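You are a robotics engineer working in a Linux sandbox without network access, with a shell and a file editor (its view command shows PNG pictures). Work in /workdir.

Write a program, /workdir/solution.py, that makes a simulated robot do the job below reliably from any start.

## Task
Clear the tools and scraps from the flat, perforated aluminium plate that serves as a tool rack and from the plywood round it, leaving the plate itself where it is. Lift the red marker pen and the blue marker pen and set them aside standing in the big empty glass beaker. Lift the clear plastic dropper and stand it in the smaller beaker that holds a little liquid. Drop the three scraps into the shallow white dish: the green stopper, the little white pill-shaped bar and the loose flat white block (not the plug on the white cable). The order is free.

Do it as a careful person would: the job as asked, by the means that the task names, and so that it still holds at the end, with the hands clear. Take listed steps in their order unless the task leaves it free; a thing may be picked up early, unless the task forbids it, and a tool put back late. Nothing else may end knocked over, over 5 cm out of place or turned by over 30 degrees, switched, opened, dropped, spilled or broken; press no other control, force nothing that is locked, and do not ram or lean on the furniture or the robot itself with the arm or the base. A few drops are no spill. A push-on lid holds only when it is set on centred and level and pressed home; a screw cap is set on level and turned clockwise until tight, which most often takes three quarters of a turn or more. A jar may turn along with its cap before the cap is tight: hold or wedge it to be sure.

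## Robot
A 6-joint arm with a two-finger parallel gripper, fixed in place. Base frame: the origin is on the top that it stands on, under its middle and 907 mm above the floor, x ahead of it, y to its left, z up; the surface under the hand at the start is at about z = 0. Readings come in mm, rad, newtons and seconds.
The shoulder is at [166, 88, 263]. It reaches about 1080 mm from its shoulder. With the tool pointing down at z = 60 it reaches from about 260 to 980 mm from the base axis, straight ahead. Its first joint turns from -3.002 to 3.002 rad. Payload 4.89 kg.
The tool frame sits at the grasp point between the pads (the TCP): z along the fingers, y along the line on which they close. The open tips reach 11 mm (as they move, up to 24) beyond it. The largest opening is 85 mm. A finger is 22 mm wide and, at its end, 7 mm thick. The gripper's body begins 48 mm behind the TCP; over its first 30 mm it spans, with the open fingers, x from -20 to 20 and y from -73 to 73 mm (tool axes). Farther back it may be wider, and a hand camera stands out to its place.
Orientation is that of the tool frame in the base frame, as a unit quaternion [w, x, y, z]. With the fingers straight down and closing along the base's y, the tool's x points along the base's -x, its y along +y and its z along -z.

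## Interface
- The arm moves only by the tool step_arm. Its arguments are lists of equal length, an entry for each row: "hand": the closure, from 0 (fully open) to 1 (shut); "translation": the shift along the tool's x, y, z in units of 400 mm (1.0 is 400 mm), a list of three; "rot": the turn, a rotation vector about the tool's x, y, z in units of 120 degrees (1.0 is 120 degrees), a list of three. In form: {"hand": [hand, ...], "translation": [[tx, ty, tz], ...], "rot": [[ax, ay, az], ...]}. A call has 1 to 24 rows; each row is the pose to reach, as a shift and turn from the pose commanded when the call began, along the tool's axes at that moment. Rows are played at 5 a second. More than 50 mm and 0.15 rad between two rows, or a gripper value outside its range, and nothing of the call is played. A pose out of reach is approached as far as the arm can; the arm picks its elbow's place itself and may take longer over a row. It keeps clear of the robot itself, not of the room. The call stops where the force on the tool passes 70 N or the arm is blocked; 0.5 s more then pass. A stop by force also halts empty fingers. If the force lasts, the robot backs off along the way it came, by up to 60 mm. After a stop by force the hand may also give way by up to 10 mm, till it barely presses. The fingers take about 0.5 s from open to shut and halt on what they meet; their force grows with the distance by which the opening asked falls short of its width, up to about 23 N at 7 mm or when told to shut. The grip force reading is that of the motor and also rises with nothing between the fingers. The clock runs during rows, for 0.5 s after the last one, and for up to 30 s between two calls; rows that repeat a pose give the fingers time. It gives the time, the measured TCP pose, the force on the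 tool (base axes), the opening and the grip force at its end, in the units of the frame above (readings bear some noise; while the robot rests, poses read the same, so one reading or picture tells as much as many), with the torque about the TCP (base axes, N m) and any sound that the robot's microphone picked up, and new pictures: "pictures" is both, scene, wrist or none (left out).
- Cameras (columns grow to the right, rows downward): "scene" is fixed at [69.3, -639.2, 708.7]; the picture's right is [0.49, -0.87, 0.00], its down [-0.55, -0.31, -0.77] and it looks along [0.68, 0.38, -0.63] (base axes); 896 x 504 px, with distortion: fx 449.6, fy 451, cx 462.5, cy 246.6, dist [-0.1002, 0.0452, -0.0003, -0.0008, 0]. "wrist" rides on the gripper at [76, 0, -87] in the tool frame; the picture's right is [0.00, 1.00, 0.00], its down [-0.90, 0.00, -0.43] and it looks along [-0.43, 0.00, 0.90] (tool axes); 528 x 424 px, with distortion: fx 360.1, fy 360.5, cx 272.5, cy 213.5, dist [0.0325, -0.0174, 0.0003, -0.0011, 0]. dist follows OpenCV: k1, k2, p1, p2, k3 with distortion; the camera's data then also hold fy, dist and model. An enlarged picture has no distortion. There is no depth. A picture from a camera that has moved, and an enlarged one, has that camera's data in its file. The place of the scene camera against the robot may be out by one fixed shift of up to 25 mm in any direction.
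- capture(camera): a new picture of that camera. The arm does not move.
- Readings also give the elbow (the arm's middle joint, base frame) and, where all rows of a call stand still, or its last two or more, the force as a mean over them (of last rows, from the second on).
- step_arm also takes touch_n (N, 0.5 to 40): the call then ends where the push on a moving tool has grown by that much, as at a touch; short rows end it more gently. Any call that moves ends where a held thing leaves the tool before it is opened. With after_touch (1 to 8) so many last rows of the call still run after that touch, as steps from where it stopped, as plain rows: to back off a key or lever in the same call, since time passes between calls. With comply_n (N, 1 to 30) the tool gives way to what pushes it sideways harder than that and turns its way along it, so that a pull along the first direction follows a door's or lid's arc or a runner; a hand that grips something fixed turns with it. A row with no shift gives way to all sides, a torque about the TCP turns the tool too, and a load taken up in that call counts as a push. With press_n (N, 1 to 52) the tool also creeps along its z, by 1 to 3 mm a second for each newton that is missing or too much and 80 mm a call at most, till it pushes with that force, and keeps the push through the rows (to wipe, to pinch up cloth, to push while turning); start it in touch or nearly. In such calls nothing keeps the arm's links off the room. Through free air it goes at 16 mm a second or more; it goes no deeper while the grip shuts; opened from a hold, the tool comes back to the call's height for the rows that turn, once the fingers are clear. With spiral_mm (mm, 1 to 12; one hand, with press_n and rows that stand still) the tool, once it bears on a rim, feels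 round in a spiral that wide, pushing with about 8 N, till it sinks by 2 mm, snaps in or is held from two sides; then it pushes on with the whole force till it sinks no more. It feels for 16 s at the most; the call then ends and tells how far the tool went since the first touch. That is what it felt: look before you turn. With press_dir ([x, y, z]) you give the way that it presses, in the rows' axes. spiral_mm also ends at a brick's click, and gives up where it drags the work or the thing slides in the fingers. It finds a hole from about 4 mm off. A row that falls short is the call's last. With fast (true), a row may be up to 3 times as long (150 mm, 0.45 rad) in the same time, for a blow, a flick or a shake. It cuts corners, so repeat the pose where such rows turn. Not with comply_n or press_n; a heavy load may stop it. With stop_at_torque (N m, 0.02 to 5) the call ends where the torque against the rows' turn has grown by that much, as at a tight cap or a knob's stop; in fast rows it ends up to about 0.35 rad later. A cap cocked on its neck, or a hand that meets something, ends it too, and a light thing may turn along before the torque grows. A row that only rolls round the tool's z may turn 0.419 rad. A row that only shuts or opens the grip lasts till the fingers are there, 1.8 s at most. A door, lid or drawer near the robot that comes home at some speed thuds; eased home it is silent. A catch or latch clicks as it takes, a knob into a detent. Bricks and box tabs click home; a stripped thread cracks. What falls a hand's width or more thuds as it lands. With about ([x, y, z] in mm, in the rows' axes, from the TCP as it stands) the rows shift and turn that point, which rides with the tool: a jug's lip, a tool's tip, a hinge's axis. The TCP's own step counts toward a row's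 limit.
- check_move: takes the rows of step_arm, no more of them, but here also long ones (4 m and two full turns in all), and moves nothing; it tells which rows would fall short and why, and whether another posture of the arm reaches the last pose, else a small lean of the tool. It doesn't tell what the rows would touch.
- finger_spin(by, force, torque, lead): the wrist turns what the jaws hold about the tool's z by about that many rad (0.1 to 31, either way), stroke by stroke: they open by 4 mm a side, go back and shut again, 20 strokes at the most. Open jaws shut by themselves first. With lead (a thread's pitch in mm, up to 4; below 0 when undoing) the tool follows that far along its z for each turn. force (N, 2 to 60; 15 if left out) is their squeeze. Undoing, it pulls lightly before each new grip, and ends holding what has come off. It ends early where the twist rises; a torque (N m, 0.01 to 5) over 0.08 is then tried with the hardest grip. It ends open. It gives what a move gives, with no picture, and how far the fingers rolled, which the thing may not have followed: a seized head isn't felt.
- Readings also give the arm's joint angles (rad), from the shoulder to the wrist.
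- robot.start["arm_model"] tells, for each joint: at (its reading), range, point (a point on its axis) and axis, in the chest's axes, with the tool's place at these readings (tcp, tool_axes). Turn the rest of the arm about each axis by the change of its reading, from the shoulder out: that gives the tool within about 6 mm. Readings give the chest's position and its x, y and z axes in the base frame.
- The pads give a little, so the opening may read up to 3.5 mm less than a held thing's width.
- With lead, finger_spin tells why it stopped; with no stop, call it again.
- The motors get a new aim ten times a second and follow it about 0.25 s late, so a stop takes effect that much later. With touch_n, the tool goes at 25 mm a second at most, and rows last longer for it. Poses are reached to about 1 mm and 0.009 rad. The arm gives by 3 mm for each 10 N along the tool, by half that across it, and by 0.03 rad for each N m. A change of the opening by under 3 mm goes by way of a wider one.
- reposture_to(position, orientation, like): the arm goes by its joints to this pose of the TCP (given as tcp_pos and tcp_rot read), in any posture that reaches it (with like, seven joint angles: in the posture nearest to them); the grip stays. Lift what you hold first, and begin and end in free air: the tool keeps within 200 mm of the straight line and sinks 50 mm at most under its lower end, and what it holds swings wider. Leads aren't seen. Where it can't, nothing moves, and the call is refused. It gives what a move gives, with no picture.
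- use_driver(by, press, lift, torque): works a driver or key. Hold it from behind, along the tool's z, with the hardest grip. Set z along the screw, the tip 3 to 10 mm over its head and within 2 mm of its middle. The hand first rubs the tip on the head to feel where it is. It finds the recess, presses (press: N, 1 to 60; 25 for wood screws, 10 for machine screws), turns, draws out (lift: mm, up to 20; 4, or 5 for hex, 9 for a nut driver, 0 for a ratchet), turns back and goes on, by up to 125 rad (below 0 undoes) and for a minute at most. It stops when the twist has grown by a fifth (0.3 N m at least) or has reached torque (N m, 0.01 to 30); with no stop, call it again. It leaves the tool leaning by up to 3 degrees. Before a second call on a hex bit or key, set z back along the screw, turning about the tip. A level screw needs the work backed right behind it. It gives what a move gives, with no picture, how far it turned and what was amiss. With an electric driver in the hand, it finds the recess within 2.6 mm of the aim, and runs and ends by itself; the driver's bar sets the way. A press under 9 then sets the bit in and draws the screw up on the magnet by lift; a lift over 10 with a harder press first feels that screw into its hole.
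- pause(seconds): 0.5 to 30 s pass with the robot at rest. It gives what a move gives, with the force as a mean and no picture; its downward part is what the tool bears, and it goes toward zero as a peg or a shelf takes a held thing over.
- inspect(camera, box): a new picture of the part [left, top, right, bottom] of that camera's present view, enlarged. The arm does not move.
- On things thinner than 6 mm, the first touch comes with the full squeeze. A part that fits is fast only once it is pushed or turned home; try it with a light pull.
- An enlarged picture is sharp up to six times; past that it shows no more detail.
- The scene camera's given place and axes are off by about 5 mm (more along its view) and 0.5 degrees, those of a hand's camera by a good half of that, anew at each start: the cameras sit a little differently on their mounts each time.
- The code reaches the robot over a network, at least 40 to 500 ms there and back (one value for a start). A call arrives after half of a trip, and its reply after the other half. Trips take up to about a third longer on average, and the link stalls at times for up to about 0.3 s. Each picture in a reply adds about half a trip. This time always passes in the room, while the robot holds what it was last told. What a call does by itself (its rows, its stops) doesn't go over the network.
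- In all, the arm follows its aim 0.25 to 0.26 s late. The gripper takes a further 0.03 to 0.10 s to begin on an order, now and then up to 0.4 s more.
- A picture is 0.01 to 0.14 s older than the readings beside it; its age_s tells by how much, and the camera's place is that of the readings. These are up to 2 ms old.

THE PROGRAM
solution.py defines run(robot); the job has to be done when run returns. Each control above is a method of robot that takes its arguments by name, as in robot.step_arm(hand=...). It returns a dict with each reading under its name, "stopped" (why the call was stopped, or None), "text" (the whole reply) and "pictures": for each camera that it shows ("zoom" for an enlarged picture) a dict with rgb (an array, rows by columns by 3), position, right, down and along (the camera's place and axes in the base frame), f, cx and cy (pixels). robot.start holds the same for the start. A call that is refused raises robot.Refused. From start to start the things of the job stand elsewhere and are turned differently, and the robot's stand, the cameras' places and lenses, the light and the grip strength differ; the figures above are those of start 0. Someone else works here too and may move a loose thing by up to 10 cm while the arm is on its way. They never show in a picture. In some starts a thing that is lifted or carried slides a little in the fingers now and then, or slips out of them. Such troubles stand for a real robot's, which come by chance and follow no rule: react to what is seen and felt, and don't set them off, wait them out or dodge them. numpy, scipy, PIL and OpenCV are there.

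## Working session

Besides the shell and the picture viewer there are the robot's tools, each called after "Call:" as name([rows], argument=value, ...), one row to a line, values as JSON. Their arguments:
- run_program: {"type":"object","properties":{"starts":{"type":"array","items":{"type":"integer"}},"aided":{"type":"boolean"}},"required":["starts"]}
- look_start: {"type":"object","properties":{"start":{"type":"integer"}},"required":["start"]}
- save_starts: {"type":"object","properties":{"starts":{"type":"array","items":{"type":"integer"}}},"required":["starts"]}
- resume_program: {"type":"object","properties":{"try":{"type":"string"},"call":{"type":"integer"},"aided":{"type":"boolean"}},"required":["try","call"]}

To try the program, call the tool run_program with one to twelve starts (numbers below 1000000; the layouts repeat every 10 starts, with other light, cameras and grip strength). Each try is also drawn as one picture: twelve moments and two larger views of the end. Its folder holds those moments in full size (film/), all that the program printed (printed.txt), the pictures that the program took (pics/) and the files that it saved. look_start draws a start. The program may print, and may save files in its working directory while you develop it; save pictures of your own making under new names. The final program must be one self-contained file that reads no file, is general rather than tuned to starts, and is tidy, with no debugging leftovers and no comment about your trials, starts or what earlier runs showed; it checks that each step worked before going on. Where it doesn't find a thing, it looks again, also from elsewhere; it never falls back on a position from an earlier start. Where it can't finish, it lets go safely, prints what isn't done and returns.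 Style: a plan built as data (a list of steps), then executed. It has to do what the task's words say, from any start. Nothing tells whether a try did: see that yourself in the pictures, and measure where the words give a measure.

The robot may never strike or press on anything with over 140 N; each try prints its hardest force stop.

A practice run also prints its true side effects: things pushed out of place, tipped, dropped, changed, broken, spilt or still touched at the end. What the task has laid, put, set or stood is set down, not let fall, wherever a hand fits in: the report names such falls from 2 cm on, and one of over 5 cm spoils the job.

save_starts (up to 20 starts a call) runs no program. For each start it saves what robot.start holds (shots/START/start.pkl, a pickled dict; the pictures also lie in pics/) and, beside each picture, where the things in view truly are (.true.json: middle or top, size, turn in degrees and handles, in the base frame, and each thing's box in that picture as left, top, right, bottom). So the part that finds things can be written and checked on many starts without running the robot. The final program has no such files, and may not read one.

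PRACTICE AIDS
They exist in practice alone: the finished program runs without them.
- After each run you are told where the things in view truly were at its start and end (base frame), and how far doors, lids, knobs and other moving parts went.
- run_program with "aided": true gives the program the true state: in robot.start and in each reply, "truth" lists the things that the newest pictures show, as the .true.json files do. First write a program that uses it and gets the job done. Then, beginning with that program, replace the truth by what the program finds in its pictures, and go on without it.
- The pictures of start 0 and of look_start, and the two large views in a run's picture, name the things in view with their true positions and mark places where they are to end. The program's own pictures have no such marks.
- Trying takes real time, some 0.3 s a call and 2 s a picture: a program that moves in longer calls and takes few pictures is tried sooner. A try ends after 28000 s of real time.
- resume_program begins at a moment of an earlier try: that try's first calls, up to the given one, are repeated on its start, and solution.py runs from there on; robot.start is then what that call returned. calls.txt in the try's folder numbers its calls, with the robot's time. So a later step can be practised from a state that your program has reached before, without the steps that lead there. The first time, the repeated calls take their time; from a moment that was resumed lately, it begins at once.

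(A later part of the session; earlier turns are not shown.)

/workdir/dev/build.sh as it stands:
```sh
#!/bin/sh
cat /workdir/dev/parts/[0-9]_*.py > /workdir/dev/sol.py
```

```bash
cd /workdir/dev; cat parts/4_map.py parts/5_plan.py
```

```text
# ---------------------------------------------------------------- the height map

MAP_CORNER, MAP_CELL, MAP_CELLS = np.array([50.0, -850.0]), 1.5, 760
VOID = -20.0


def smooth_costs(cost, small=0.35, large=2.5):
    """Semi-global matching: sums the costs along rows and columns, with penalties for steps in height."""
    total = np.zeros_like(cost)
    for volume, out in ((cost, total), (cost.transpose(1, 0, 2), total.transpose(1, 0, 2))):
        for order in (range(len(volume)), reversed(range(len(volume)))):
            run = np.zeros_like(volume[0])
            for i in order:
                best = np.minimum(run, large)
                best[:, 1:] = np.minimum(best[:, 1:], run[:, :-1] + small)
                best[:, :-1] = np.minimum(best[:, :-1], run[:, 1:] + small)
                run = volume[i] + best
                run -= run.min(1, keepdims=True)
                out[i] += run
    return total


def heights_seen(shot, others, levels, usable):
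    """The height of what each usable pixel shows; NaN where no level fits, as beyond the bench's edge."""
    rows, cols = shot.open.shape
    corners = np.float32([[0, 0], [cols, 0], [cols, rows / 2], [0, rows / 2]])

    def local(image):
        return cv2.blur(image, (5, 5))
    mean = local(shot.light)
    spread = local(shot.light ** 2) - mean ** 2
    noise = 4 * np.percentile(spread[shot.open > 0], 15) + 1e-5
    sources = [np.dstack([other.light, other.yellow, usable[other]]) for other in others]
    cost = np.full((rows, cols, len(levels) + 1), 0.47, np.float32)
    for k, z in enumerate(levels):
        parts = []
        for other, source in zip(others, sources):
            mapping = cv2.getPerspectiveTransform(corners, np.float32(other.project(shot.on_level(corners, z))))
            warped = cv2.warpPerspective(source, mapping, (cols, rows), flags=cv2.INTER_LINEAR | cv2.WARP_INVERSE_MAP)
            light, yellow, seen = cv2.split(warped)
            middle = local(light)
            both = spread + local(light ** 2) - middle ** 2
            misfit = (both - 2 * (local(light * shot.light) - middle * mean)) / (both + noise)
            misfit = np.minimum(misfit, 1) + np.minimum(3 * abs(yellow - shot.yellow), 0.5)
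            parts.append(np.where(seen > 0.99, misfit, 0.5))
        cost[..., k] = 0.35 * np.mean(parts, 0) + 0.65 * np.min(parts, 0) + 0.001 * max(z, 0)
    cost[usable[shot] == 0] = 0
    heights = np.append(levels, np.nan).astype(np.float32)[smooth_costs(cost).argmin(2)]
    smooth = blur(shot.light, 1.5)
    dull = (cv2.morphologyEx(smooth, cv2.MORPH_GRADIENT, disc(4)) < 0.12) & (smooth < -0.3) & (blur(shot.yellow, 1.5) < -0.17)
    dull = cv2.dilate(cv2.morphologyEx(np.uint8(dull), cv2.MORPH_OPEN, disc(5)), disc(5)) > 0
    heights[(usable[shot] == 0) | dull | ((spread < 4 * noise) & (heights > 35))] = np.nan
    return heights


def cells_of(points):
    cells = ((points[..., :2] - MAP_CORNER) / MAP_CELL).round().astype(int).clip(0, MAP_CELLS - 1)
    return cells[..., 0], cells[..., 1]


def past_things(shot, things):
    """The mask of what a shot shows beside the fingers and these things."""
    mask = shot.open.copy()
    for thing in things:
        points = outline(thing)
        sides = np.vstack([points - UP * drop for drop in np.arange(0, 1 if thing.shape.profile else thing.shape.size[2], 2)])
        u, v = shot.project(sides).round().astype(int).clip(0, np.array(mask.shape[::-1]) - 1).T
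        mask[v, u] = 0
    return cv2.erode(mask, disc(4))


def height_map(shots, levels, things):
    """The top of the surfaces on which at least two shots agree, cell by cell, leaving out the things; VOID elsewhere."""
    usable = {shot: past_things(shot, things) for shot in shots}
    views = [heights_seen(shot, sorted(shots, key=lambda other: norm(other.eye - shot.eye))[1:4], levels, usable) for shot in shots]
    top = np.full((MAP_CELLS, MAP_CELLS), VOID, np.float32)
    for shot, heights in zip(shots, views):
        v, u = np.nonzero(np.isfinite(heights))
        points = shot.on_level(np.column_stack([u, v]), heights[v, u])
        agreed = np.zeros(len(points), bool)
        for other, theirs in zip(shots, views):
            if other is not shot:
                z, inside = lookup(np.dstack([theirs, other.open]), other.project(points)).T
                agreed |= (inside > 0.99) & (abs(z - points[:, 2]) < 1.4 * (levels[1] - levels[0]))
        np.maximum.at(top, cells_of(points[agreed]), points[agreed, 2])
    return top


def widened(top, by):
    """The height map with all that stands on it wider by so many mm, or narrower."""
    return (cv2.dilate if by > 0 else cv2.erode)(top, disc(abs(by) / MAP_CELL)) if by else top


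def squared_off(top):
    """The height map without the slopes that stereo adds to the feet of upright walls."""
    top = np.maximum(top, 0)
    low, high = widened(top, -6), widened(top, 6)
    return np.where(top < low + 0.75 * (high - low), low, top)


def headroom(top, points):
    """How far each set of points can sink before one of them meets the map."""
    return (points[..., 2] - top[cells_of(points)]).min(-1)


def outline(thing):
    """Points on the thing's upper side."""
    (length, width, height), profile = thing.shape.size, thing.shape.profile
    u, v = lattice(np.arange(-length / 2, length / 2 + 0.1), np.linspace(-1, 1, int(width) + 2)).T
    radius = np.interp(u, *profile) if profile else width / 2
    z = radius * np.sqrt(1 - v * v) if profile else np.full(len(u), height / 2)
    if not thing.shape.lies:
        u, v, z = (part[np.hypot(u, v * radius) <= radius] for part in (u, v, z))
    across = unit(np.cross(UP, thing.axis))
    return thing.centre + u[:, None] * thing.axis + (v * radius)[:, None] * across + z[:, None] * UP


def drawn(things):
    """A height map of these things alone."""
    top = np.full((MAP_CELLS, MAP_CELLS), VOID, np.float32)
    for points in map(outline, things):
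        np.maximum.at(top, cells_of(points), points[:, 2])
    return top


def tall_parts(top):
    """What a coarse map shows to stand high, with the gaps in it closed."""
    high = cv2.medianBlur(cv2.morphologyEx(np.where(top > 32, top, VOID), cv2.MORPH_CLOSE, disc(2)), 5)
    return cv2.morphologyEx(high, cv2.MORPH_CLOSE, disc(9))


def filled_in(top, things):
    """A fine map with its blind spots filled from round them; those that no thing accounts for may be shiny bolts."""
    known, covered = top > VOID, widened(drawn(things), 7) > VOID
    nearest = ndimage.distance_transform_edt(~known, return_distances=False, return_indices=True)
    enclosed = cv2.morphologyEx(np.uint8(known | covered), cv2.MORPH_CLOSE, disc(7)) > 0
    blind = cv2.morphologyEx(np.uint8(enclosed & ~known & ~covered), cv2.MORPH_OPEN, disc(2)) > 0
    filled = np.where(enclosed, (top * (abs(top) > 2))[tuple(nearest)], VOID)
    return cv2.medianBlur(np.float32(np.where(blind, np.maximum(filled, 7), filled)), 5)


# ---------------------------------------------------------------- planning

HOVER = 40.0         # the height over a grasp at which the hand takes its last look
OVERSHOOT = 7.0      # how far past the expected touch a thing is lowered
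RETREAT = 35.0       # how far the fingers draw back from a thing that they have stood up
SAFE_RADIUS = 900.0  # farther out, the room above the bench has not been seen
WALL, BOTTOM = 3.0, 5.0  # a beaker's glass
DISH_FLOOR = 4.0

Grasp = namedtuple("Grasp", "p R gap sink enough hold cost")
Placing = namedtuple("Placing", "way R cost")


def plan_grasp(thing, ground, others, snags, kinematics):
    """The best way to take the thing from straight above, away from places where the fingers have snagged.

    From p the fingertips go down by sink, or until they touch; from the depth enough on they hold.
    """
    shape, top = thing.shape, np.maximum(squared_off(ground), others)
    maps = [(widened(top, by), weight) for by, weight in ((-3, 2.0), (-1.5, 0.8), (0, 0.4), (1.5, 0.15), (3, 0.1), (7, 0.08))]
    maps += [(ground, 0.2), (widened(others, 1.5), 1.5)]
    far, bite = widened(top, 12), min(0.4 * shape.size[2], 4.5)
    middle = thing.centre + UP * (0 if shape.profile else shape.size[2] / 2 - bite)

    def poses(values, hold, way):
        place, skew, tilt, lean, left, right = values.T
        along = unit(np.cross(UP, thing.axis)) if hold.crosswise else thing.axis
        R = frame(way * heading(bearing(along) + skew), -UP) @ turn(tilt[:, None] * [0, 1, 0]) @ turn(lean[:, None] * [1, 0, 0])
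        gap = hold.width / np.cos(skew) + 22 * abs(np.tan(skew)) + shape.size[2] / 2 * abs(np.tan(lean)) + left + right
        tips = middle + place[:, None] * along + R[..., 1] * ((left - right) / 2)[:, None]
        rake, half = R[..., 2] @ along, shape.size[hold.crosswise] / 2 - 4
        deepest = (place - 8 * np.sign(rake)).clip(-half, half) - place
        return tips - R[..., 2] * tip_depth(gap)[:, None], R, gap, rake, bite + deepest * rake

    def score(values, hold, way):
        place, skew, tilt, lean, left, right = values.T
        p, R, gap, rake, sink = poses(values, hold, way)
        shut = on_fingers(FINGER_POINTS[:45], np.full(len(gap), hold.width + 2.0))
        fingers, body = carried(np.concatenate([on_fingers(FINGER_POINTS, gap), shut], 1), p, R), carried(BODY_POINTS, p, R)
        cost = hold.cost + sum(weight * short(headroom(level, fingers), sink) for level, weight in maps)
        cost += 0.1 * short(headroom(far, body), 25) + short(headroom(top, body), 12)
        cost += 0.01 * short(SAFE_RADIUS, norm(body[..., :2]).max(1))
        cost += 200 * short(np.minimum(kinematics.slack(p, R), kinematics.slack(p + HOVER * UP, R)), 0.01)
        cost += 0.06 * ((6.5 - left) ** 2 + (6.5 - right) ** 2) + (lean / 0.15) ** 2
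        cost += sum(4 * np.exp(-(norm((p - snag)[:, :2]) / 8) ** 2) for snag in snags)
        if not hold.foot:
            return -(cost + (place / hold.last) ** 2 + (skew / 0.25) ** 2 + (tilt / 0.25) ** 2)
        cost += ((hold.foot * rake - hold.rake) / 0.12) ** 2 + (skew / 0.06) ** 2 + 5 * (hold.foot * way > 0)
        return -(cost + ((shape.size[0] / 2 + hold.foot * place - 18) / 9) ** 2)

    grasps, most_skew = [], 0.12 if shape.long else 0.45
    for hold, way in product(shape.holds, (1, -1)):
        values, value = best_within(lambda values: score(values, hold, way), (hold.first, -most_skew, -0.48, -0.2, 2, 2),
                                    (hold.last, most_skew, 0.48, 0.2, 7, 7))
        p, R, gap, _, sink = (part[0] for part in poses(values[None], hold, way))
        free = headroom(widened(others, 1.5), carried(on_fingers(FINGER_POINTS, gap), p, R))
        grasps.append(Grasp(p, R, gap, min(sink + 2.5, max(free - 1, sink)), sink - bite + 1, hold, -value))
    return min(grasps, key=lambda grasp: grasp.cost)


def spine(thing, count=12):
    """Points along the thing's middle line, and its radius there."""
    along = np.linspace(-0.5, 0.5, count) * thing.shape.size[0]
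    radius = np.interp(along, *thing.shape.profile) if thing.shape.profile else np.full(count, thing.shape.size[1] / 2)
    return thing.centre + along[:, None] * thing.axis, radius


def distance_to(rod, points):
    """How far the points are from the rod's surface."""
    half = rod.shape.size[0] / 2
    along = ((points - rod.centre) @ rod.axis).clip(-half, half)
    return norm(points - rod.centre - along[..., None] * rod.axis) - np.interp(along, *rod.shape.profile)


def leaning(beaker, values):
    """The foot and the downward direction of rods in a beaker, from where they stand, how high, and where they pass its mouth."""
    base = beaker.centre * [1, 1, 0]
    foot = base + values[:, :3] + BOTTOM * UP
    mouth = base + np.column_stack([values[:, 3:5], np.full(len(values), beaker.shape.size[2])])
    return foot, unit(foot - mouth), mouth


def plan_standing(load, foot_end, beaker, inside, top, arm):
    """Ways to stand the rod in the hand in the beaker, best first: each is one turn of the tool, and its way down."""
    radius, height, base = beaker.shape.size[0] / 2, beaker.shape.size[2], beaker.centre * [1, 1, 0]
    down, (points, girth) = load.axis * foot_end, spine(load, 18)
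    end, end_girth = load.centre + down * load.shape.size[0] / 2, girth[-(foot_end > 0)]
    rim_girth = np.interp(foot_end * (load.shape.size[0] / 2 - height), *load.shape.profile)
    fingers, far = on_fingers(FINGER_POINTS, arm.gap + 12), widened(np.maximum(top, 0), 15)
    start = max([height] + [spine(rod)[0][:, 2].max() + 8 for rod in inside]) + 22

    def poses(values):
        foot, way, mouth = leaning(beaker, values)
        R = frame(unit(np.cross(way, heading(values[:, 5]))), way) @ frame(unit(np.cross(down, UP)), down).T
        entry = base + 0.4 * (mouth - base) * [1, 1, 0]
        feet = np.stack([entry + start * UP, entry + (height - 6) * UP, mouth + 26 * way, foot], 1)
        return feet - (R @ end)[:, None], R, way

    def past_glass(points):
        return np.maximum(norm((points - base)[..., :2]) - radius, points[..., 2] - height).min(-1)

    def score(values):
        places, R, way = poses(values)
        p = places[:, -1]
        tips, body = carried(fingers, p, R), carried(BODY_POINTS, p, R)
        cost = 0.25 * values[:, 2] + 2 * np.arccos(-R[:, 2, 2]) ** 2
        cost += short(radius - WALL - norm(values[:, :2]) - end_girth, 4)
        cost += short(radius - WALL - norm(values[:, 3:5]) + rim_girth / way[:, 2], 4)
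        cost += short(past_glass(tips), 5) + 0.5 * short(past_glass(body), 14)
        cost += 0.3 * short(np.minimum(headroom(far, tips), headroom(far, body)), 20)
        for rod in inside:
            passing = [places[:, 1], (places[:, 2] + p) / 2, p]
            cost += 0.7 * short(np.min([(distance_to(rod, carried(points, at, R)) - girth).min(1) for at in passing], 0), 2)
            cost += 0.7 * short(distance_to(rod, tips).min(1), 10) + 0.5 * short(distance_to(rod, body).min(1), 16)
        joints, slack = arm.kinematics.inverse(np.stack([places[:, 0], p, p - RETREAT * R[..., 2]]), R)
        cost += 0.1 * short(headroom(far, under_wrist(arm.kinematics.forward(joints[1])[2])), 70)
        return -(cost + 100 * short(slack.min(0), 0.06) + 0.15 * abs(joints[0] - arm.joints).sum(1))

    free, placings = radius - WALL, []
    for azimuth in np.radians(np.arange(0, 360, 45)):
        values, value = best_within(score, (-free, -free, 0, -free, -free, azimuth - 0.4), (free, free, 14, free, free, azimuth + 0.4), 900, 1)
        places, R, _ = poses(values[None])
        placings.append(Placing(places[0], R[0], -value))
    return sorted(placings, key=lambda placing: placing.cost)


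def find_in_dish(name, dish, shot):
    """The best fit of a scrap that lies in the dish, if there is any."""
    area = np.tile(dish.centre[:2], 2) + [-60, -60, 60, 60]
    fits = search(name, [shot], area, lambda grid: norm((grid - dish.centre)[:, :2]) < 57)
    return next((fit for fit in fits if fit.centre[2] < 30), None)


def find_standing(name, beaker, shots):
    """The best fit of a rod that stands in the beaker."""
    shape, free, fits = replace(SHAPES[name], clues=SHAPES[name].standing), beaker.shape.size[0] / 2 - WALL, []

    def poses(values, foot_end):
        foot, way, _ = leaning(beaker, values)
        return np.hstack([foot - way * shape.size[0] / 2, way * foot_end])
    for hold in shape.holds:
        values, score = best_within(lambda values: agreement(shape, poses(values, hold.foot), shots),
                                    (-free, -free, 0, -free, -free), (free, free, 10, free, free), 6000, 4)
        fits.append(Thing(name, *np.split(poses(values[None], hold.foot)[0], 2), score))
    return max(fits, key=lambda rod: rod.score)


def find_in_hand(load, foot_end, shots):
    """How a rod that points away from the camera sits in the fingers, if the shots show that it has slid or turned there."""
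    shape, pivot = replace(load.shape, clues=load.shape.held), np.array([0, 0, tip_depth(shots[0].gap) - 4])
    rake = np.arcsin(foot_end * load.axis[2])

    def poses(values):
        slide, depth, side, pitch, skew = values.T
        turns = turn(np.column_stack([np.zeros_like(pitch), pitch, skew]))
        centre = pivot + turns @ (load.centre - pivot) + np.column_stack([slide, side, depth])
        return np.stack([centre, turns @ load.axis], 1)

    def score(values):
        local, doubt = poses(values), ((values / [25, 8, 4, 1.2, 0.15]) ** 2).sum(1)
        found = [agreement(shape, (local @ R.T + [p, 0 * p]).reshape(-1, 6), [shot], unseen=0.15) for shot in shots for p, R in [shot.hand]]
        return np.mean(found, 0) * np.exp(-0.5 * doubt)
    values, value = best_within(score, (-15, -4, -1.5, -rake, -0.04), (15, 4, 1.5, 0.78 - rake, 0.04), 4000, 4)
    return Thing(load.name, *poses(values[None])[0], value) if value > 0.42 else load
```

```bash
cd /workdir/dev; head -c 29000 parts/6_job.py
```

```text
# ---------------------------------------------------------------- the job

class Job:
    """What is known of the bench, and the actions that the plan is made of."""

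    def __init__(self, robot):
        self.robot, self.arm = robot, Arm(robot)
        self.error, self.timber, self.first_shots, self.references = np.zeros(6), None, [], []
        self.things, self.placed, self.troubles, self.snags = {}, {}, {}, []
        self.tall = np.full((MAP_CELLS, MAP_CELLS), VOID, np.float32)
        self.load = self.grasp = None

    # ------------------------------------------------------------ moving

    def obstacles(self, *but):
        """A height map of all that stands on the bench."""
        return np.maximum(self.tall, drawn(thing for name, thing in self.things.items() if name not in but))

    def skyline(self):
        return widened(np.maximum(self.obstacles(), 15), 15)

    def hand_points(self):
        points = [on_fingers(FINGER_POINTS, self.arm.gap), BODY_POINTS]
        if self.load:
            line, girth = spine(self.load)
            points += [line + girth[:, None] * way for way in np.vstack([np.eye(3), -np.eye(3)])]
        return np.vstack(points)

    def clear_of_all(self, p, R):
        """The place p, raised as far as the hand and its load need to be clear."""
        return p + UP * short(headroom(self.skyline(), carried(self.hand_points(), p, R)), 15)

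    def route(self, p, R):
        """A swing of the arm to a pose, with the shoulder raised on the way by as much as clears the bench."""
        kinematics, start = self.arm.kinematics, self.arm.joints
        goal, skyline, points = kinematics.inverse(p, R)[0], self.skyline(), self.hand_points()
        phase, routes = np.linspace(0, np.pi, 91)[:, None], []
        for lift in np.arange(0, 0.7, 0.03):
            joints = start + (goal - start) * (1 - np.cos(phase)) / 2 - lift * np.sin(phase) * [0, 1, 0, 1, 0, 0]
            *route, wrist = kinematics.forward(joints)
            swept = np.concatenate([carried(points, *route), under_wrist(wrist)], 1)
            room = headroom(skyline, swept)
            wanted = np.min([room[end] - 3 + 2 * norm((swept - swept[end])[..., :2]).mean(1) for end in (0, -1)], 0)
            miss = short(room, np.minimum(wanted, 25)).max()
            routes.append((miss + 15 * lift, route))
            if miss == 0:
                break
        if min(r[0] for r in routes) > 6: note("route", round(miss, 1), lift, round(min(r[0] for r in routes), 1))
        places, turns = min(routes, key=lambda entry: entry[0])[1]
        places[-1], turns[-1] = p, R
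        return places, turns

    def travel_if_possible(self, way, R):
        """Goes to the first place of a way, if the robot can get there and on through the other places."""
        places, turns = self.route(way[0], R)
        if not self.arm.reaches(np.vstack([places[5::5], way]), np.vstack([turns[5::5], [R] * len(way)])):
            note("unreachable", way[0].round(), R[:, 2].round(2))
            return False
        self.expect(self.arm.follow(places, turns, 25.0 if self.load else 42.0))
        return norm(self.arm.pose[0] - way[0]) < 8

    def travel(self, p, R):
        if not self.travel_if_possible([p], R):
            raise Setback("the arm can't get there")

    def shift(self, by, stride=25.0):
        p, R = self.arm.pose
        self.expect(self.arm.line(p + by, R, stride))

    def expect(self, stopped):
        """After a move in free air: nothing may have stopped it, and the load has to be there still."""
        self.check_load()
        if stopped:
            raise Setback(f"a move stopped: {stopped}")

    def check_load(self):
        if self.load and self.arm.gap < 2.5:
            fallen, self.load = self.load.moved(*self.arm.pose), None
            self.things[fallen.name] = Thing(fallen.name, fallen.centre * [1, 1, 0] + UP * fallen.shape.levels[0], heading(bearing(fallen.axis)))
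            raise Setback("it slipped out of the fingers")

    def lower(self, way, R, slow, touch):
        """Feels its way down, the last stretch slowly. Returns how far above the way's end it touched, or None."""
        before, end = np.vstack([self.arm.pose[0], way])[-2:]
        creep = end + unit(before - end) * min(slow, norm(before - end))
        for places, stride in (([*way[:-1], creep], 5.0), (end, 1.2)):
            stopped = self.arm.line(places, R, stride, touch_n=touch)
            self.check_load()
            if stopped:
                early = (self.arm.pose[0] - end)[2]
                note("lowered %.1f" % early, self.arm.reply["contact_force"], self.arm.gap)
                self.shift(1.2 * UP)
                return early
        note("lowered, no touch")
        return None

    # ------------------------------------------------------------ looking

    def snap(self):
        """A shot with the hand camera, with the fingers and the load masked out."""
        shot = Shot({**self.arm.reply, "pictures": self.robot.capture(camera="wrist")["pictures"]}, self.error, self.timber)
        if self.load:
            shot.open = past_things(shot, [self.load.moved(*shot.hand)])
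        return shot

    def look(self, eye, target, azimuth=None, lead=8.0):
        """A shot of the target from eye, or from as near to that as the arm gets."""
        eye, target = np.array(eye, float), np.array(target, float)
        azimuths = bearing(eye) + np.radians(np.arange(0, 360, 15))
        for _ in range(40):
            p, R = camera_pose(eye, target, azimuths, np.radians(lead))
            joints, slack = self.arm.kinematics.inverse(p, R)
            fits = (slack > 0.03) & (norm(carried(BODY_POINTS, p, R)[..., :2]).max(1) < SAFE_RADIUS + 60)
            effort = abs(joints - self.arm.joints).sum(1) if azimuth is None else -np.cos(azimuths - bearing(eye) - np.radians(azimuth))
            for i in [i for i in np.argsort(effort) if fits[i]][::3]:
                if self.travel_if_possible([self.clear_of_all(p[i], R[i])], R[i]):
                    return self.snap()
            eye = eye + 10 * heading(bearing(eye)) * np.sign(600 - norm(eye[:2]))
        raise Setback("the camera can't be brought there")

    def look_round(self, centre, height, spread, offset=0):
        """Three shots of a place, from the corners of a triangle over it."""
        out = bearing(centre)
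        middle = centre * [1, 1, 0] + offset + height * UP
        middle -= heading(out) * max(norm(middle[:2]) + spread / 2 - SAFE_RADIUS - 10, spread / 3)
        return [self.look(eye, centre) for eye in middle + circle(spread, 0, out + np.pi / 3, out + 7 * np.pi / 3, 3)]

    def recalibrate(self, shots):
        """Measures the camera's mounting anew, with these shots added to the earlier ones."""
        if len(self.references) < 20:
            self.references += shots
            self.error = calibrate(self.references)
            for shot in self.references:
                shot.mount(self.error)

    def survey(self, turned=0):
        return [self.look(eye, (*target, 0), azimuth + turned) for eye, target, azimuth in SURVEY]

    def find(self, name, shots, area=BENCH):
        """The named thing in these shots, anywhere but in the vessels; None if they do not show it."""
        vessels = [thing for other, thing in self.things.items() if other != name and not thing.shape.lies]

        def allowed(grid):
            return np.all([np.isfinite(grid[:, 0])] + [norm((grid - thing.centre)[:, :2]) > thing.shape.size[0] / 2 for thing in vessels], 0)
        fits = search(name, shots, area, allowed)
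        note("find", name, [(f.centre.round(), round(f.merit, 2), round(refine(f, self.first_shots).merit, 2)) for f in fits[:3]])
        return next((fit for fit in fits if self.credible(fit, shots)), None)

    def credible(self, fit, shots):
        """A faint fit counts in the first shots as the best there is; later, only where they showed nothing like it."""
        if shots is self.first_shots:
            return fit.merit > 0.85 * fit.shape.least
        return fit.seen or fit.merit - 0.5 * refine(fit, self.first_shots).merit > 0.62 * fit.shape.least

    def begin(self):
        """Looks the bench over, measures the camera, and finds all things."""
        shots = self.survey()
        self.recalibrate(shots)
        self.timber = np.median([shot.timber for shot in shots], 0)
        self.first_shots = shots = [Shot(shot.reply, self.error, self.timber) for shot in shots]
        self.references = list(shots)
        self.tall = tall_parts(height_map(shots, np.arange(-3, 115, 3.0), []))
        for name in SHAPES:
            thing = self.find(name, shots)
            if thing:
                self.things[name] = thing

    def seek(self, name):
        """Finds a thing that is not where it was: first round that place, then all over the bench, twice."""
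        last = self.things.get(name)
        thing = last and self.find(name, self.look_round(last.centre, 400, 70), np.tile(last.centre[:2], 2) + [-170, -170, 170, 170])
        for turned in RANDOM.uniform(-90, 90, 2):
            thing = thing or self.find(name, self.survey(turned))
        if not thing:
            raise Setback(f"the {name} was not found")
        self.update(thing)
        return thing

    def contents(self, vessel):
        return [name for name, step in self.placed.items() if step.place == vessel]

    def update(self, thing):
        """Notes where a thing is; what has been put in it goes along."""
        moved = thing.centre - self.things.get(thing.name, thing).centre
        for name in self.contents(thing.name):
            self.things[name] = replace(self.things[name], centre=self.things[name].centre + moved)
        self.things[thing.name] = thing

    def examine(self, name):
        """Looks closely at a lying thing. Returns it with the height map of the ground round it."""
        thing = self.things.get(name) or self.seek(name)
        for last_try in (False, True):
            shots = self.look_round(thing.centre, 240, 50)
            self.recalibrate(shots)
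            enough = thing.shape.least * (0.75 if thing.score else 1.0)
            thing = refine(thing, shots)
            note("examine", name, thing.centre.round(1), thing.axis.round(2), round(thing.score, 2), round(thing.merit, 2))
            if thing.merit > enough:
                break
            if last_try:
                raise Setback("it does not show clearly")
            thing = self.seek(name)
        self.update(thing)
        loose = [other for other in self.things.values() if other.shape.lies and other.name not in self.placed]
        for other in loose:
            if other is not thing and norm(other.centre - thing.centre) < 150:
                again = refine(other, shots, 2.0)
                self.things[other.name] = again if again.seen else other
        loose = [self.things[other.name] for other in loose if agreement(other.shape, other.pose[None], shots)[0] > 0.3]
        return thing, np.maximum(self.tall, filled_in(height_map(shots, np.arange(-3, 36, 1.5), loose), loose))

    def sight(self, name):
        """Looks at a vessel from above to be sure of its place. Returns it with the shot."""
        vessel = self.things.get(name) or self.seek(name)
        for last_try in (False, True):
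            rim = vessel.centre + UP * vessel.shape.size[2] / 2
            shot = self.look(rim + 215 * UP - 30 * heading(bearing(rim)), rim, lead=13.0)
            again = refine(vessel, [shot])
            note("sight", name, again.centre.round(1), (again.centre - vessel.centre).round(1), round(again.score, 2))
            if again.seen:
                self.update(again)
                return again, shot
            if not last_try:
                vessel = self.seek(name)
        raise Setback(f"the {name} does not show clearly")

    def load_has_shifted(self, p, R):
        """Looks at the rod in the hand against three backgrounds. Tells whether its foot is not where it was thought to be."""
        before, foot = self.load, self.grasp.hold.foot
        if foot * before.axis[0] > 0:
            return False
        shots = [Shot(self.snap().reply, self.error, self.timber, masked=False) for side in (45, -45, 0)
                 if self.travel_if_possible([self.clear_of_all(p + side * R[:, 1], R)], R)]
        self.load = find_in_hand(before, foot, shots) if shots else before
        note("in hand", before.centre.round(1), before.axis.round(2), "->", self.load.centre.round(1), self.load.axis.round(2), round(self.load.score, 2), self.load is before)
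        dump("hand", before, self.error, self.timber, len(shots))
        return norm((R @ (spine(self.load)[0] - spine(before)[0])[-(foot > 0)])[:2]) > 5

    def confirm(self, place):
        """Looks into a vessel, and notes which of the things that should be in it are."""
        steps = [step for step in PLAN if step.place == place and (step.thing in self.placed or self.unsure(step))]
        vessel, shot = self.sight(place)
        if place == "dish":
            found = [find_in_dish(step.thing, vessel, shot) for step in steps]
        else:
            outward = unit(vessel.centre * [1, 1, 0] - BENCH_MIDDLE)
            shots = self.look_round(vessel.centre + 40 * UP, 320, 70, 130 * outward)
            found = [find_standing(step.thing, vessel, shots) for step in steps]
            dump("standing", vessel, self.error, self.timber)
        for step, thing in zip(steps, found):
            note("confirm", step.thing, thing and (thing.centre.round(), thing.axis.round(2), round(thing.score, 2), round(thing.merit, 2)))
            if thing and thing.merit > thing.shape.least_placed:
                self.things[step.thing], self.placed[step.thing] = thing, step
            else:
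                self.placed.pop(step.thing, None)
                self.things[step.thing].score = 0.0
                self.troubles[step.thing] = f"it does not show in the {place}"

    def unsure(self, step):
        """Whether the thing was let go or lost near its vessel, and has not been seen since."""
        thing, vessel = self.things.get(step.thing), self.things.get(step.place)
        return thing and vessel and not thing.score and norm((thing.centre - vessel.centre)[:2]) < 150

    # ------------------------------------------------------------ handling

    def aim(self, thing, grasp):
        """From over the grasp, makes sure that the thing is still there. Returns the grasp's place, corrected sideways."""
        shot = self.snap()
        again = refine(thing, [shot], 1.5, rise=False)
        along = (grasp.p + grasp.R[:, 2] * tip_depth(grasp.gap) - thing.centre) @ thing.axis
        drift = again.centre - thing.centre + along * (again.axis * np.sign(again.axis @ thing.axis) - thing.axis)
        score = agreement(thing.shape, again.pose[None], [shot], unseen=thing.score)[0]
        note("hover", thing.name, (drift @ grasp.R).round(1), round(score, 2), "of", round(thing.score, 2), "gap", self.arm.gap)
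        if score < 0.55 * thing.score or norm(drift) > 5:
            raise Setback("it is no longer where it was")
        return grasp.p + 0.7 * (drift @ grasp.R[:, 1]) * grasp.R[:, 1]

    def straddle(self, p, grasp, leeway):
        """Lowers the fingers on both sides of the thing; where they snag, it tries a little to either side."""
        for nudge in (0, 3.5, -3.5):
            at = p + nudge * heading(bearing(grasp.R[:, 0]))
            self.shift((at - self.arm.pose[0]) * [1, 1, 0])
            early = self.lower([at - grasp.sink * UP], grasp.R, grasp.sink + 6, 3.0)
            if early is None or grasp.sink - early > grasp.enough - leeway:
                return
            self.shift(8 * UP, 4.0)
        self.snags.append(p)
        raise Setback("the fingers met something on the way down")

    def take(self, name, limit):
        """Lifts the named thing, if there is a grasp that costs no more than limit."""
        self.arm.grip(WIDEST)
        thing, ground = self.examine(name)
        grasp = plan_grasp(thing, ground, self.obstacles(name), self.snags, self.arm.kinematics)
        note("grasp", name, grasp.p.round(1), grasp.R[:, 0].round(2), grasp.R[:, 2].round(2), "gap %.1f sink %.1f enough %.1f cost %.1f" % (grasp.gap, grasp.sink, grasp.enough, grasp.cost), tuple(grasp.hold))
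        dump("grasp", thing, ground, self.obstacles(name), grasp)
        if grasp.cost > limit:
            raise Setback("there is too little room for the fingers")
        self.arm.grip(grasp.gap)
        self.travel(grasp.p + HOVER * UP, grasp.R)
        self.straddle(self.aim(thing, grasp), grasp, 0.1 * limit)
        self.arm.grip(*np.arange(grasp.gap - 4, grasp.hold.width - 5, -4), 0.0)
        note("shut", self.arm.gap, self.arm.reply["finger_force"], self.arm.reply["contact_force"], "tipz %.1f" % carried(on_fingers(FINGER_POINTS, self.arm.gap), *self.arm.pose)[:, 2].min())
        if not any(-5 < self.arm.gap - size < 4 for size in (grasp.hold.width, *thing.shape.size[1:])):
            self.arm.grip(grasp.gap)
            raise Setback("the fingers did not close on it")
        p, R = self.arm.pose
        held = thing.moved(-R.T @ p, R.T)
        if not grasp.hold.crosswise:
            held = replace(held, axis=unit(held.axis * [1, 0, 1]))
        self.load, self.grasp = replace(held, centre=held.centre * [1, 0, 1]), grasp._replace(p=p, R=R)
        del self.things[name]
        self.shift(12 * UP, 4.0)
        self.shift((70 if thing.shape.long else 28) * UP, 12.0)

    def let_go(self, back):
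        """Opens the fingers a little and draws them away."""
        thing, self.load = self.load.moved(*self.arm.pose), None
        self.things[thing.name] = replace(thing, score=0.0)
        self.arm.grip(self.arm.gap + 6, self.arm.gap + (12 if thing.shape.long else 6))
        self.shift(back, 6.0)

    def lay(self, step):
        """Lays the scrap in the hand on the floor of the dish."""
        for attempt in range(3):
            dish = self.things[step.place] if attempt == 0 else self.sight(step.place)[0]
            out = bearing(dish.centre)
            R = turn(UP * (out + np.pi - bearing(self.grasp.R[:, 0]))) @ self.grasp.R
            p = dish.centre * [1, 1, 0] + turn(UP * out) @ [*step.spot, DISH_FLOOR + self.load.shape.size[2] / 2] - R @ self.load.centre
            self.travel(p + HOVER * UP, R)
            again = refine(dish, [self.snap()], 2.0)
            note("over dish", (again.centre - dish.centre).round(1), round(again.score, 2))
            if again.score > 0.42 and norm(again.centre - dish.centre) < 6:
                early = self.lower([p - OVERSHOOT * UP], R, 12, 2.0)
                if early is None or early < OVERSHOOT + 18:
                    self.let_go(HOVER * UP)
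                    return
                self.shift(HOVER * UP)
        raise Setback("the way into the dish was not clear")

    def approach(self, step, beaker):
        """Brings the rod's foot over the beaker's mouth, and returns the way on from there."""
        inside = [self.things[name] for name in self.contents(step.place)]
        top = self.obstacles(step.place, *self.contents(step.place))
        for placing in plan_standing(self.load, self.grasp.hold.foot, beaker, inside, top, self.arm):
            note("placing", placing.way.round(), placing.R[:, 2].round(2), (placing.R @ self.load.axis).round(2), round(placing.cost, 1))
            if placing.cost < 40 and self.travel_if_possible([*placing.way, placing.way[-1] - RETREAT * placing.R[:, 2]], placing.R):
                return placing
        raise Setback("there is no way to stand it in the beaker")

    def stand(self, step):
        """Stands the rod in the hand in the beaker; it lets go only once it feels the bottom."""
        for _ in range(2):
            beaker = self.sight(step.place)[0]
            placing = self.approach(step, beaker)
            for _ in range(3):
                if not self.load_has_shifted(placing.way[0], placing.R):
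                    break
                placing = self.approach(step, beaker)
            way = [*placing.way[:-1], placing.way[-1] - OVERSHOOT * UP]
            early = self.lower(way, placing.R, 18, 2.0)
            if early is not None and early < OVERSHOOT + 18:
                self.let_go(-RETREAT * placing.R[:, 2])
                self.shift(50 * UP)
                return
            above = [p for p in way[:0:-1] if p[2] > self.arm.pose[0][2] + 2]
            self.expect(self.arm.line([*above, way[0]], placing.R, 6.0))
        raise Setback("it did not come to rest on the beaker's bottom")

    def put_back(self):
        """Lays the load down where it was taken from; failing that, where the hand is."""
        p, R = self.grasp.p, self.grasp.R
        if not self.travel_if_possible([p + 2 * HOVER * UP], R):
            p, R = self.arm.pose
            p = p - UP * carried(self.hand_points(), p, R)[:, 2].min()
        self.lower([p - 2 * UP], R, 12, 2.0)
        self.let_go(HOVER * UP)

    def make_safe(self):
        """After a setback: lifts the hand clear, and leaves nothing in it."""
        for _ in range(3):
            try:
                self.shift(UP * (10 + short(carried(self.hand_points(), *self.arm.pose)[:, 2].min(), 60)), 8.0)
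                if self.load:
                    self.put_back()
                return
            except Setback as setback:
                print(f"While recovering: {setback}")

    def carry_out(self, step, limit):
        """One attempt at a step, ending with a look at whether it worked."""
        try:
            if not self.first_shots:
                self.begin()
            if step.place not in self.things:
                self.seek(step.place)
            if self.unsure(step):
                self.confirm(step.place)
            if step.thing not in self.placed:
                self.take(step.thing, limit)
                getattr(self, step.action)(step)
                self.arm.grip(WIDEST)
                self.confirm(step.place)
        except Setback as setback:
            note("SETBACK", step.thing, setback)
            self.troubles[step.thing] = setback
            self.make_safe()

    def audit(self):
        """A last look into each vessel."""
        for place in dict.fromkeys(step.place for step in PLAN):
            try:
                self.confirm(place)
            except Setback as setback:
                print(f"The {place} could not be checked again: {setback}.")
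                self.make_safe()

    @property
    def open_steps(self):
        return [step for step in PLAN if step.thing not in self.placed]

def run(robot):
    job = Job(robot)
    for limit in ROUNDS:
        for step in job.open_steps:
            job.carry_out(step, limit)
        if not job.open_steps:
            job.audit()
        if not job.open_steps:
            print("All things are in their places.")
            return
    for step in job.open_steps:
        print(f"Not done: the {step.thing} is not in the {step.place} ({job.troubles[step.thing]}).")


def note(*a): print(*a)
def dump(*a): pass
```

```bash
cd /workdir/dev; cat t12.py; cat lg.py; ls; ls /workdir /workdir/runs 2>/dev/null | head -80
```

```text
from lg import *
for d in sorted(glob.glob('/workdir/runs/%s*'%sys.argv[1])):
    d=d.split('/')[-1]; log,notes=rd(d)
    for e in dumps(d):
        if e[1]=="hand" and e[-1]>1 and (e[2].name=='dropper' or len(sys.argv)>2):
            i,_,load,err,timber,n=e; cs=caps(log,0,i)[-n:]; sh=[Shot(rep(log,c),err,timber,masked=False) for c in cs]; p,R=sh[-1].hand
            tr=[x for x in log[cs[-1]][2]['truth'] if x['name'] in('marker pen','dropper') and norm(np.array(x['centre'])-p)<90]
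            tr=((np.array(min(tr,key=lambda x:norm(np.array(x['centre'])-p))['centre'])-p)@R) if tr else np.nan
            f=lambda h:'%s %.2f'%((h.centre-tr).round(0),h.score)
            print(d[-2:],i,load.name,'prior',(load.centre-tr).round(0),'all',f(find_in_hand(load,1,sh)),'each' if n>1 else '',*([f(find_in_hand(load,1,[s])) for s in sh] if n>1 else []),flush=True)
from sol import *; from mont import *; import pickle,glob,gzip,re,sys,time
np.set_printoptions(precision=2,suppress=True,linewidth=190)
def rd(d):
    d=glob.glob('/workdir/runs/'+d+'*')[0]
    log=pickle.load(open(d+'/log.pkl','rb')); notes=[(int(re.match(r'\[(\d+)',l)[1]),l.split('] ',1)[1].strip()) for l in open(d+'/notes.txt')]
    return log,notes
def rep(log,i):
    j=max(k for k in range(i+1) if 'tcp_pos' in log[k][2]); return {**log[j][2],'pictures':log[i][2]['pictures']}
def pic(log,i): return log[i][2]['pictures']['wrist']['rgb'][...,::-1]
def caps(log,a,b): return [i for i in range(a,min(b+1,len(log))) if log[i][0]=='capture']
def cal(log):
    c=caps(log,0,45)[:12]; sh=[Shot(rep(log,i),np.zeros(6)) for i in c]; e=calibrate(sh); return e,np.median([s.timber for s in sh],0)
def dumps(d):
    f=gzip.open(glob.glob('/workdir/runs/'+d+'*')[0]+'/dumps.pkl.gz'); out=[]
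    while True:
        try: out.append(pickle.load(f))
        except EOFError: return out
def cal(log):
    c=caps(log,0,400)[:12]; sh=[Shot(rep(log,i),np.zeros(6)) for i in c]; e=calibrate(sh); return e,np.median([s.timber for s in sh],0)
E.pkl
E3.pkl
__pycache__
base.py
build.sh
data.py
ed.py
fit.py
hm.py
lg.py
m0.png
m1.png
mont.py
o1.txt
o2.txt
parts
parts_v1
sol.py
t1.py
t10.py
t11.py
t12.py
t13.py
t14.py
t2.py
t3.py
t4.py
t5.py
t6.py
t7.py
t8.py
t9.py
t_cal.py
t_col.py
t_fit.py
t_hand.py
t_hm.py
t_hm2.py
t_kin.py
t_top.py
vis.py
wrapper.py
/workdir:
dev
pics
runs
shots
solution.py
start0

/workdir/runs:
002_start0
003_start0
003_start1
004_start12
004_start13
004_start14
004_start15
004_start16
004_start17
004_start18
004_start19
005_start13
006_start13
007_start10
007_start11
007_start12
007_start14
007_start15
007_start16
007_start17
007_start18
007_start19
008_start12
009_start12
009_start17
009_start20
009_start22
009_start24
009_start26
009_start27
```

```bash
cd /workdir/dev; ./build.sh; sed -i 's/^from lg import \*$/from lg import *\nimport sol\nif sys.argv[1]<"010": sol.Grasp=namedtuple("Grasp","p R gap sink hold cost")/' t12.py; time python t12.py 009 2>&1 | tail -30
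```

```text
12 245 dropper prior [-1. -0.  3.] all [-3. -0.  3.] 0.54 each [-2. -0.  3.] 0.55 [-6. -0.  4.] 0.50 [-2.  0.  3.] 0.59
12 256 dropper prior [-11.   0.   5.] all [-11.   0.   5.] 0.57 each [-11.   0.   5.] 0.56 [-10.   0.   5.] 0.53 [-11.   0.   5.] 0.61
17 237 dropper prior [-3. -0. -2.] all [-3.  1. -1.] 0.79 each [-3.  1. -1.] 0.77 [-3.  0. -1.] 0.78 [-2.  1. -1.] 0.83
20 246 dropper prior [ 0. -2.  0.] all [ 1. -2.  0.] 0.77 each [ 1. -2.  0.] 0.73 [ 1. -2.  0.] 0.76 [ 1. -2.  0.] 0.83
22 245 dropper prior [33. -0. 33.] all [33. -0. 33.] 0.49 each [-1.  0.  4.] 0.47 [33. -0. 33.] 0.49 [33. -0. 33.] 0.49
24 254 dropper prior [ 1. -0.  2.] all [0. 0. 2.] 0.78 each [0. 0. 2.] 0.76 [0. 0. 2.] 0.78 [0. 0. 2.] 0.82
26 268 dropper prior [ 2. -2.  3.] all [-0. -1.  3.] 0.77 each [-0. -1.  3.] 0.79 [-0. -1.  3.] 0.73 [-0. -1.  3.] 0.83
27 268 dropper prior [-2.  1. -1.] all [-2.  1. -1.] 0.67 each [-2.  1. -1.] 0.67 [-2.  1. -1.] 0.68 [-1.  1. -0.] 0.73
real	0m5.004s
user	0m4.970s
sys	0m0.253s
```

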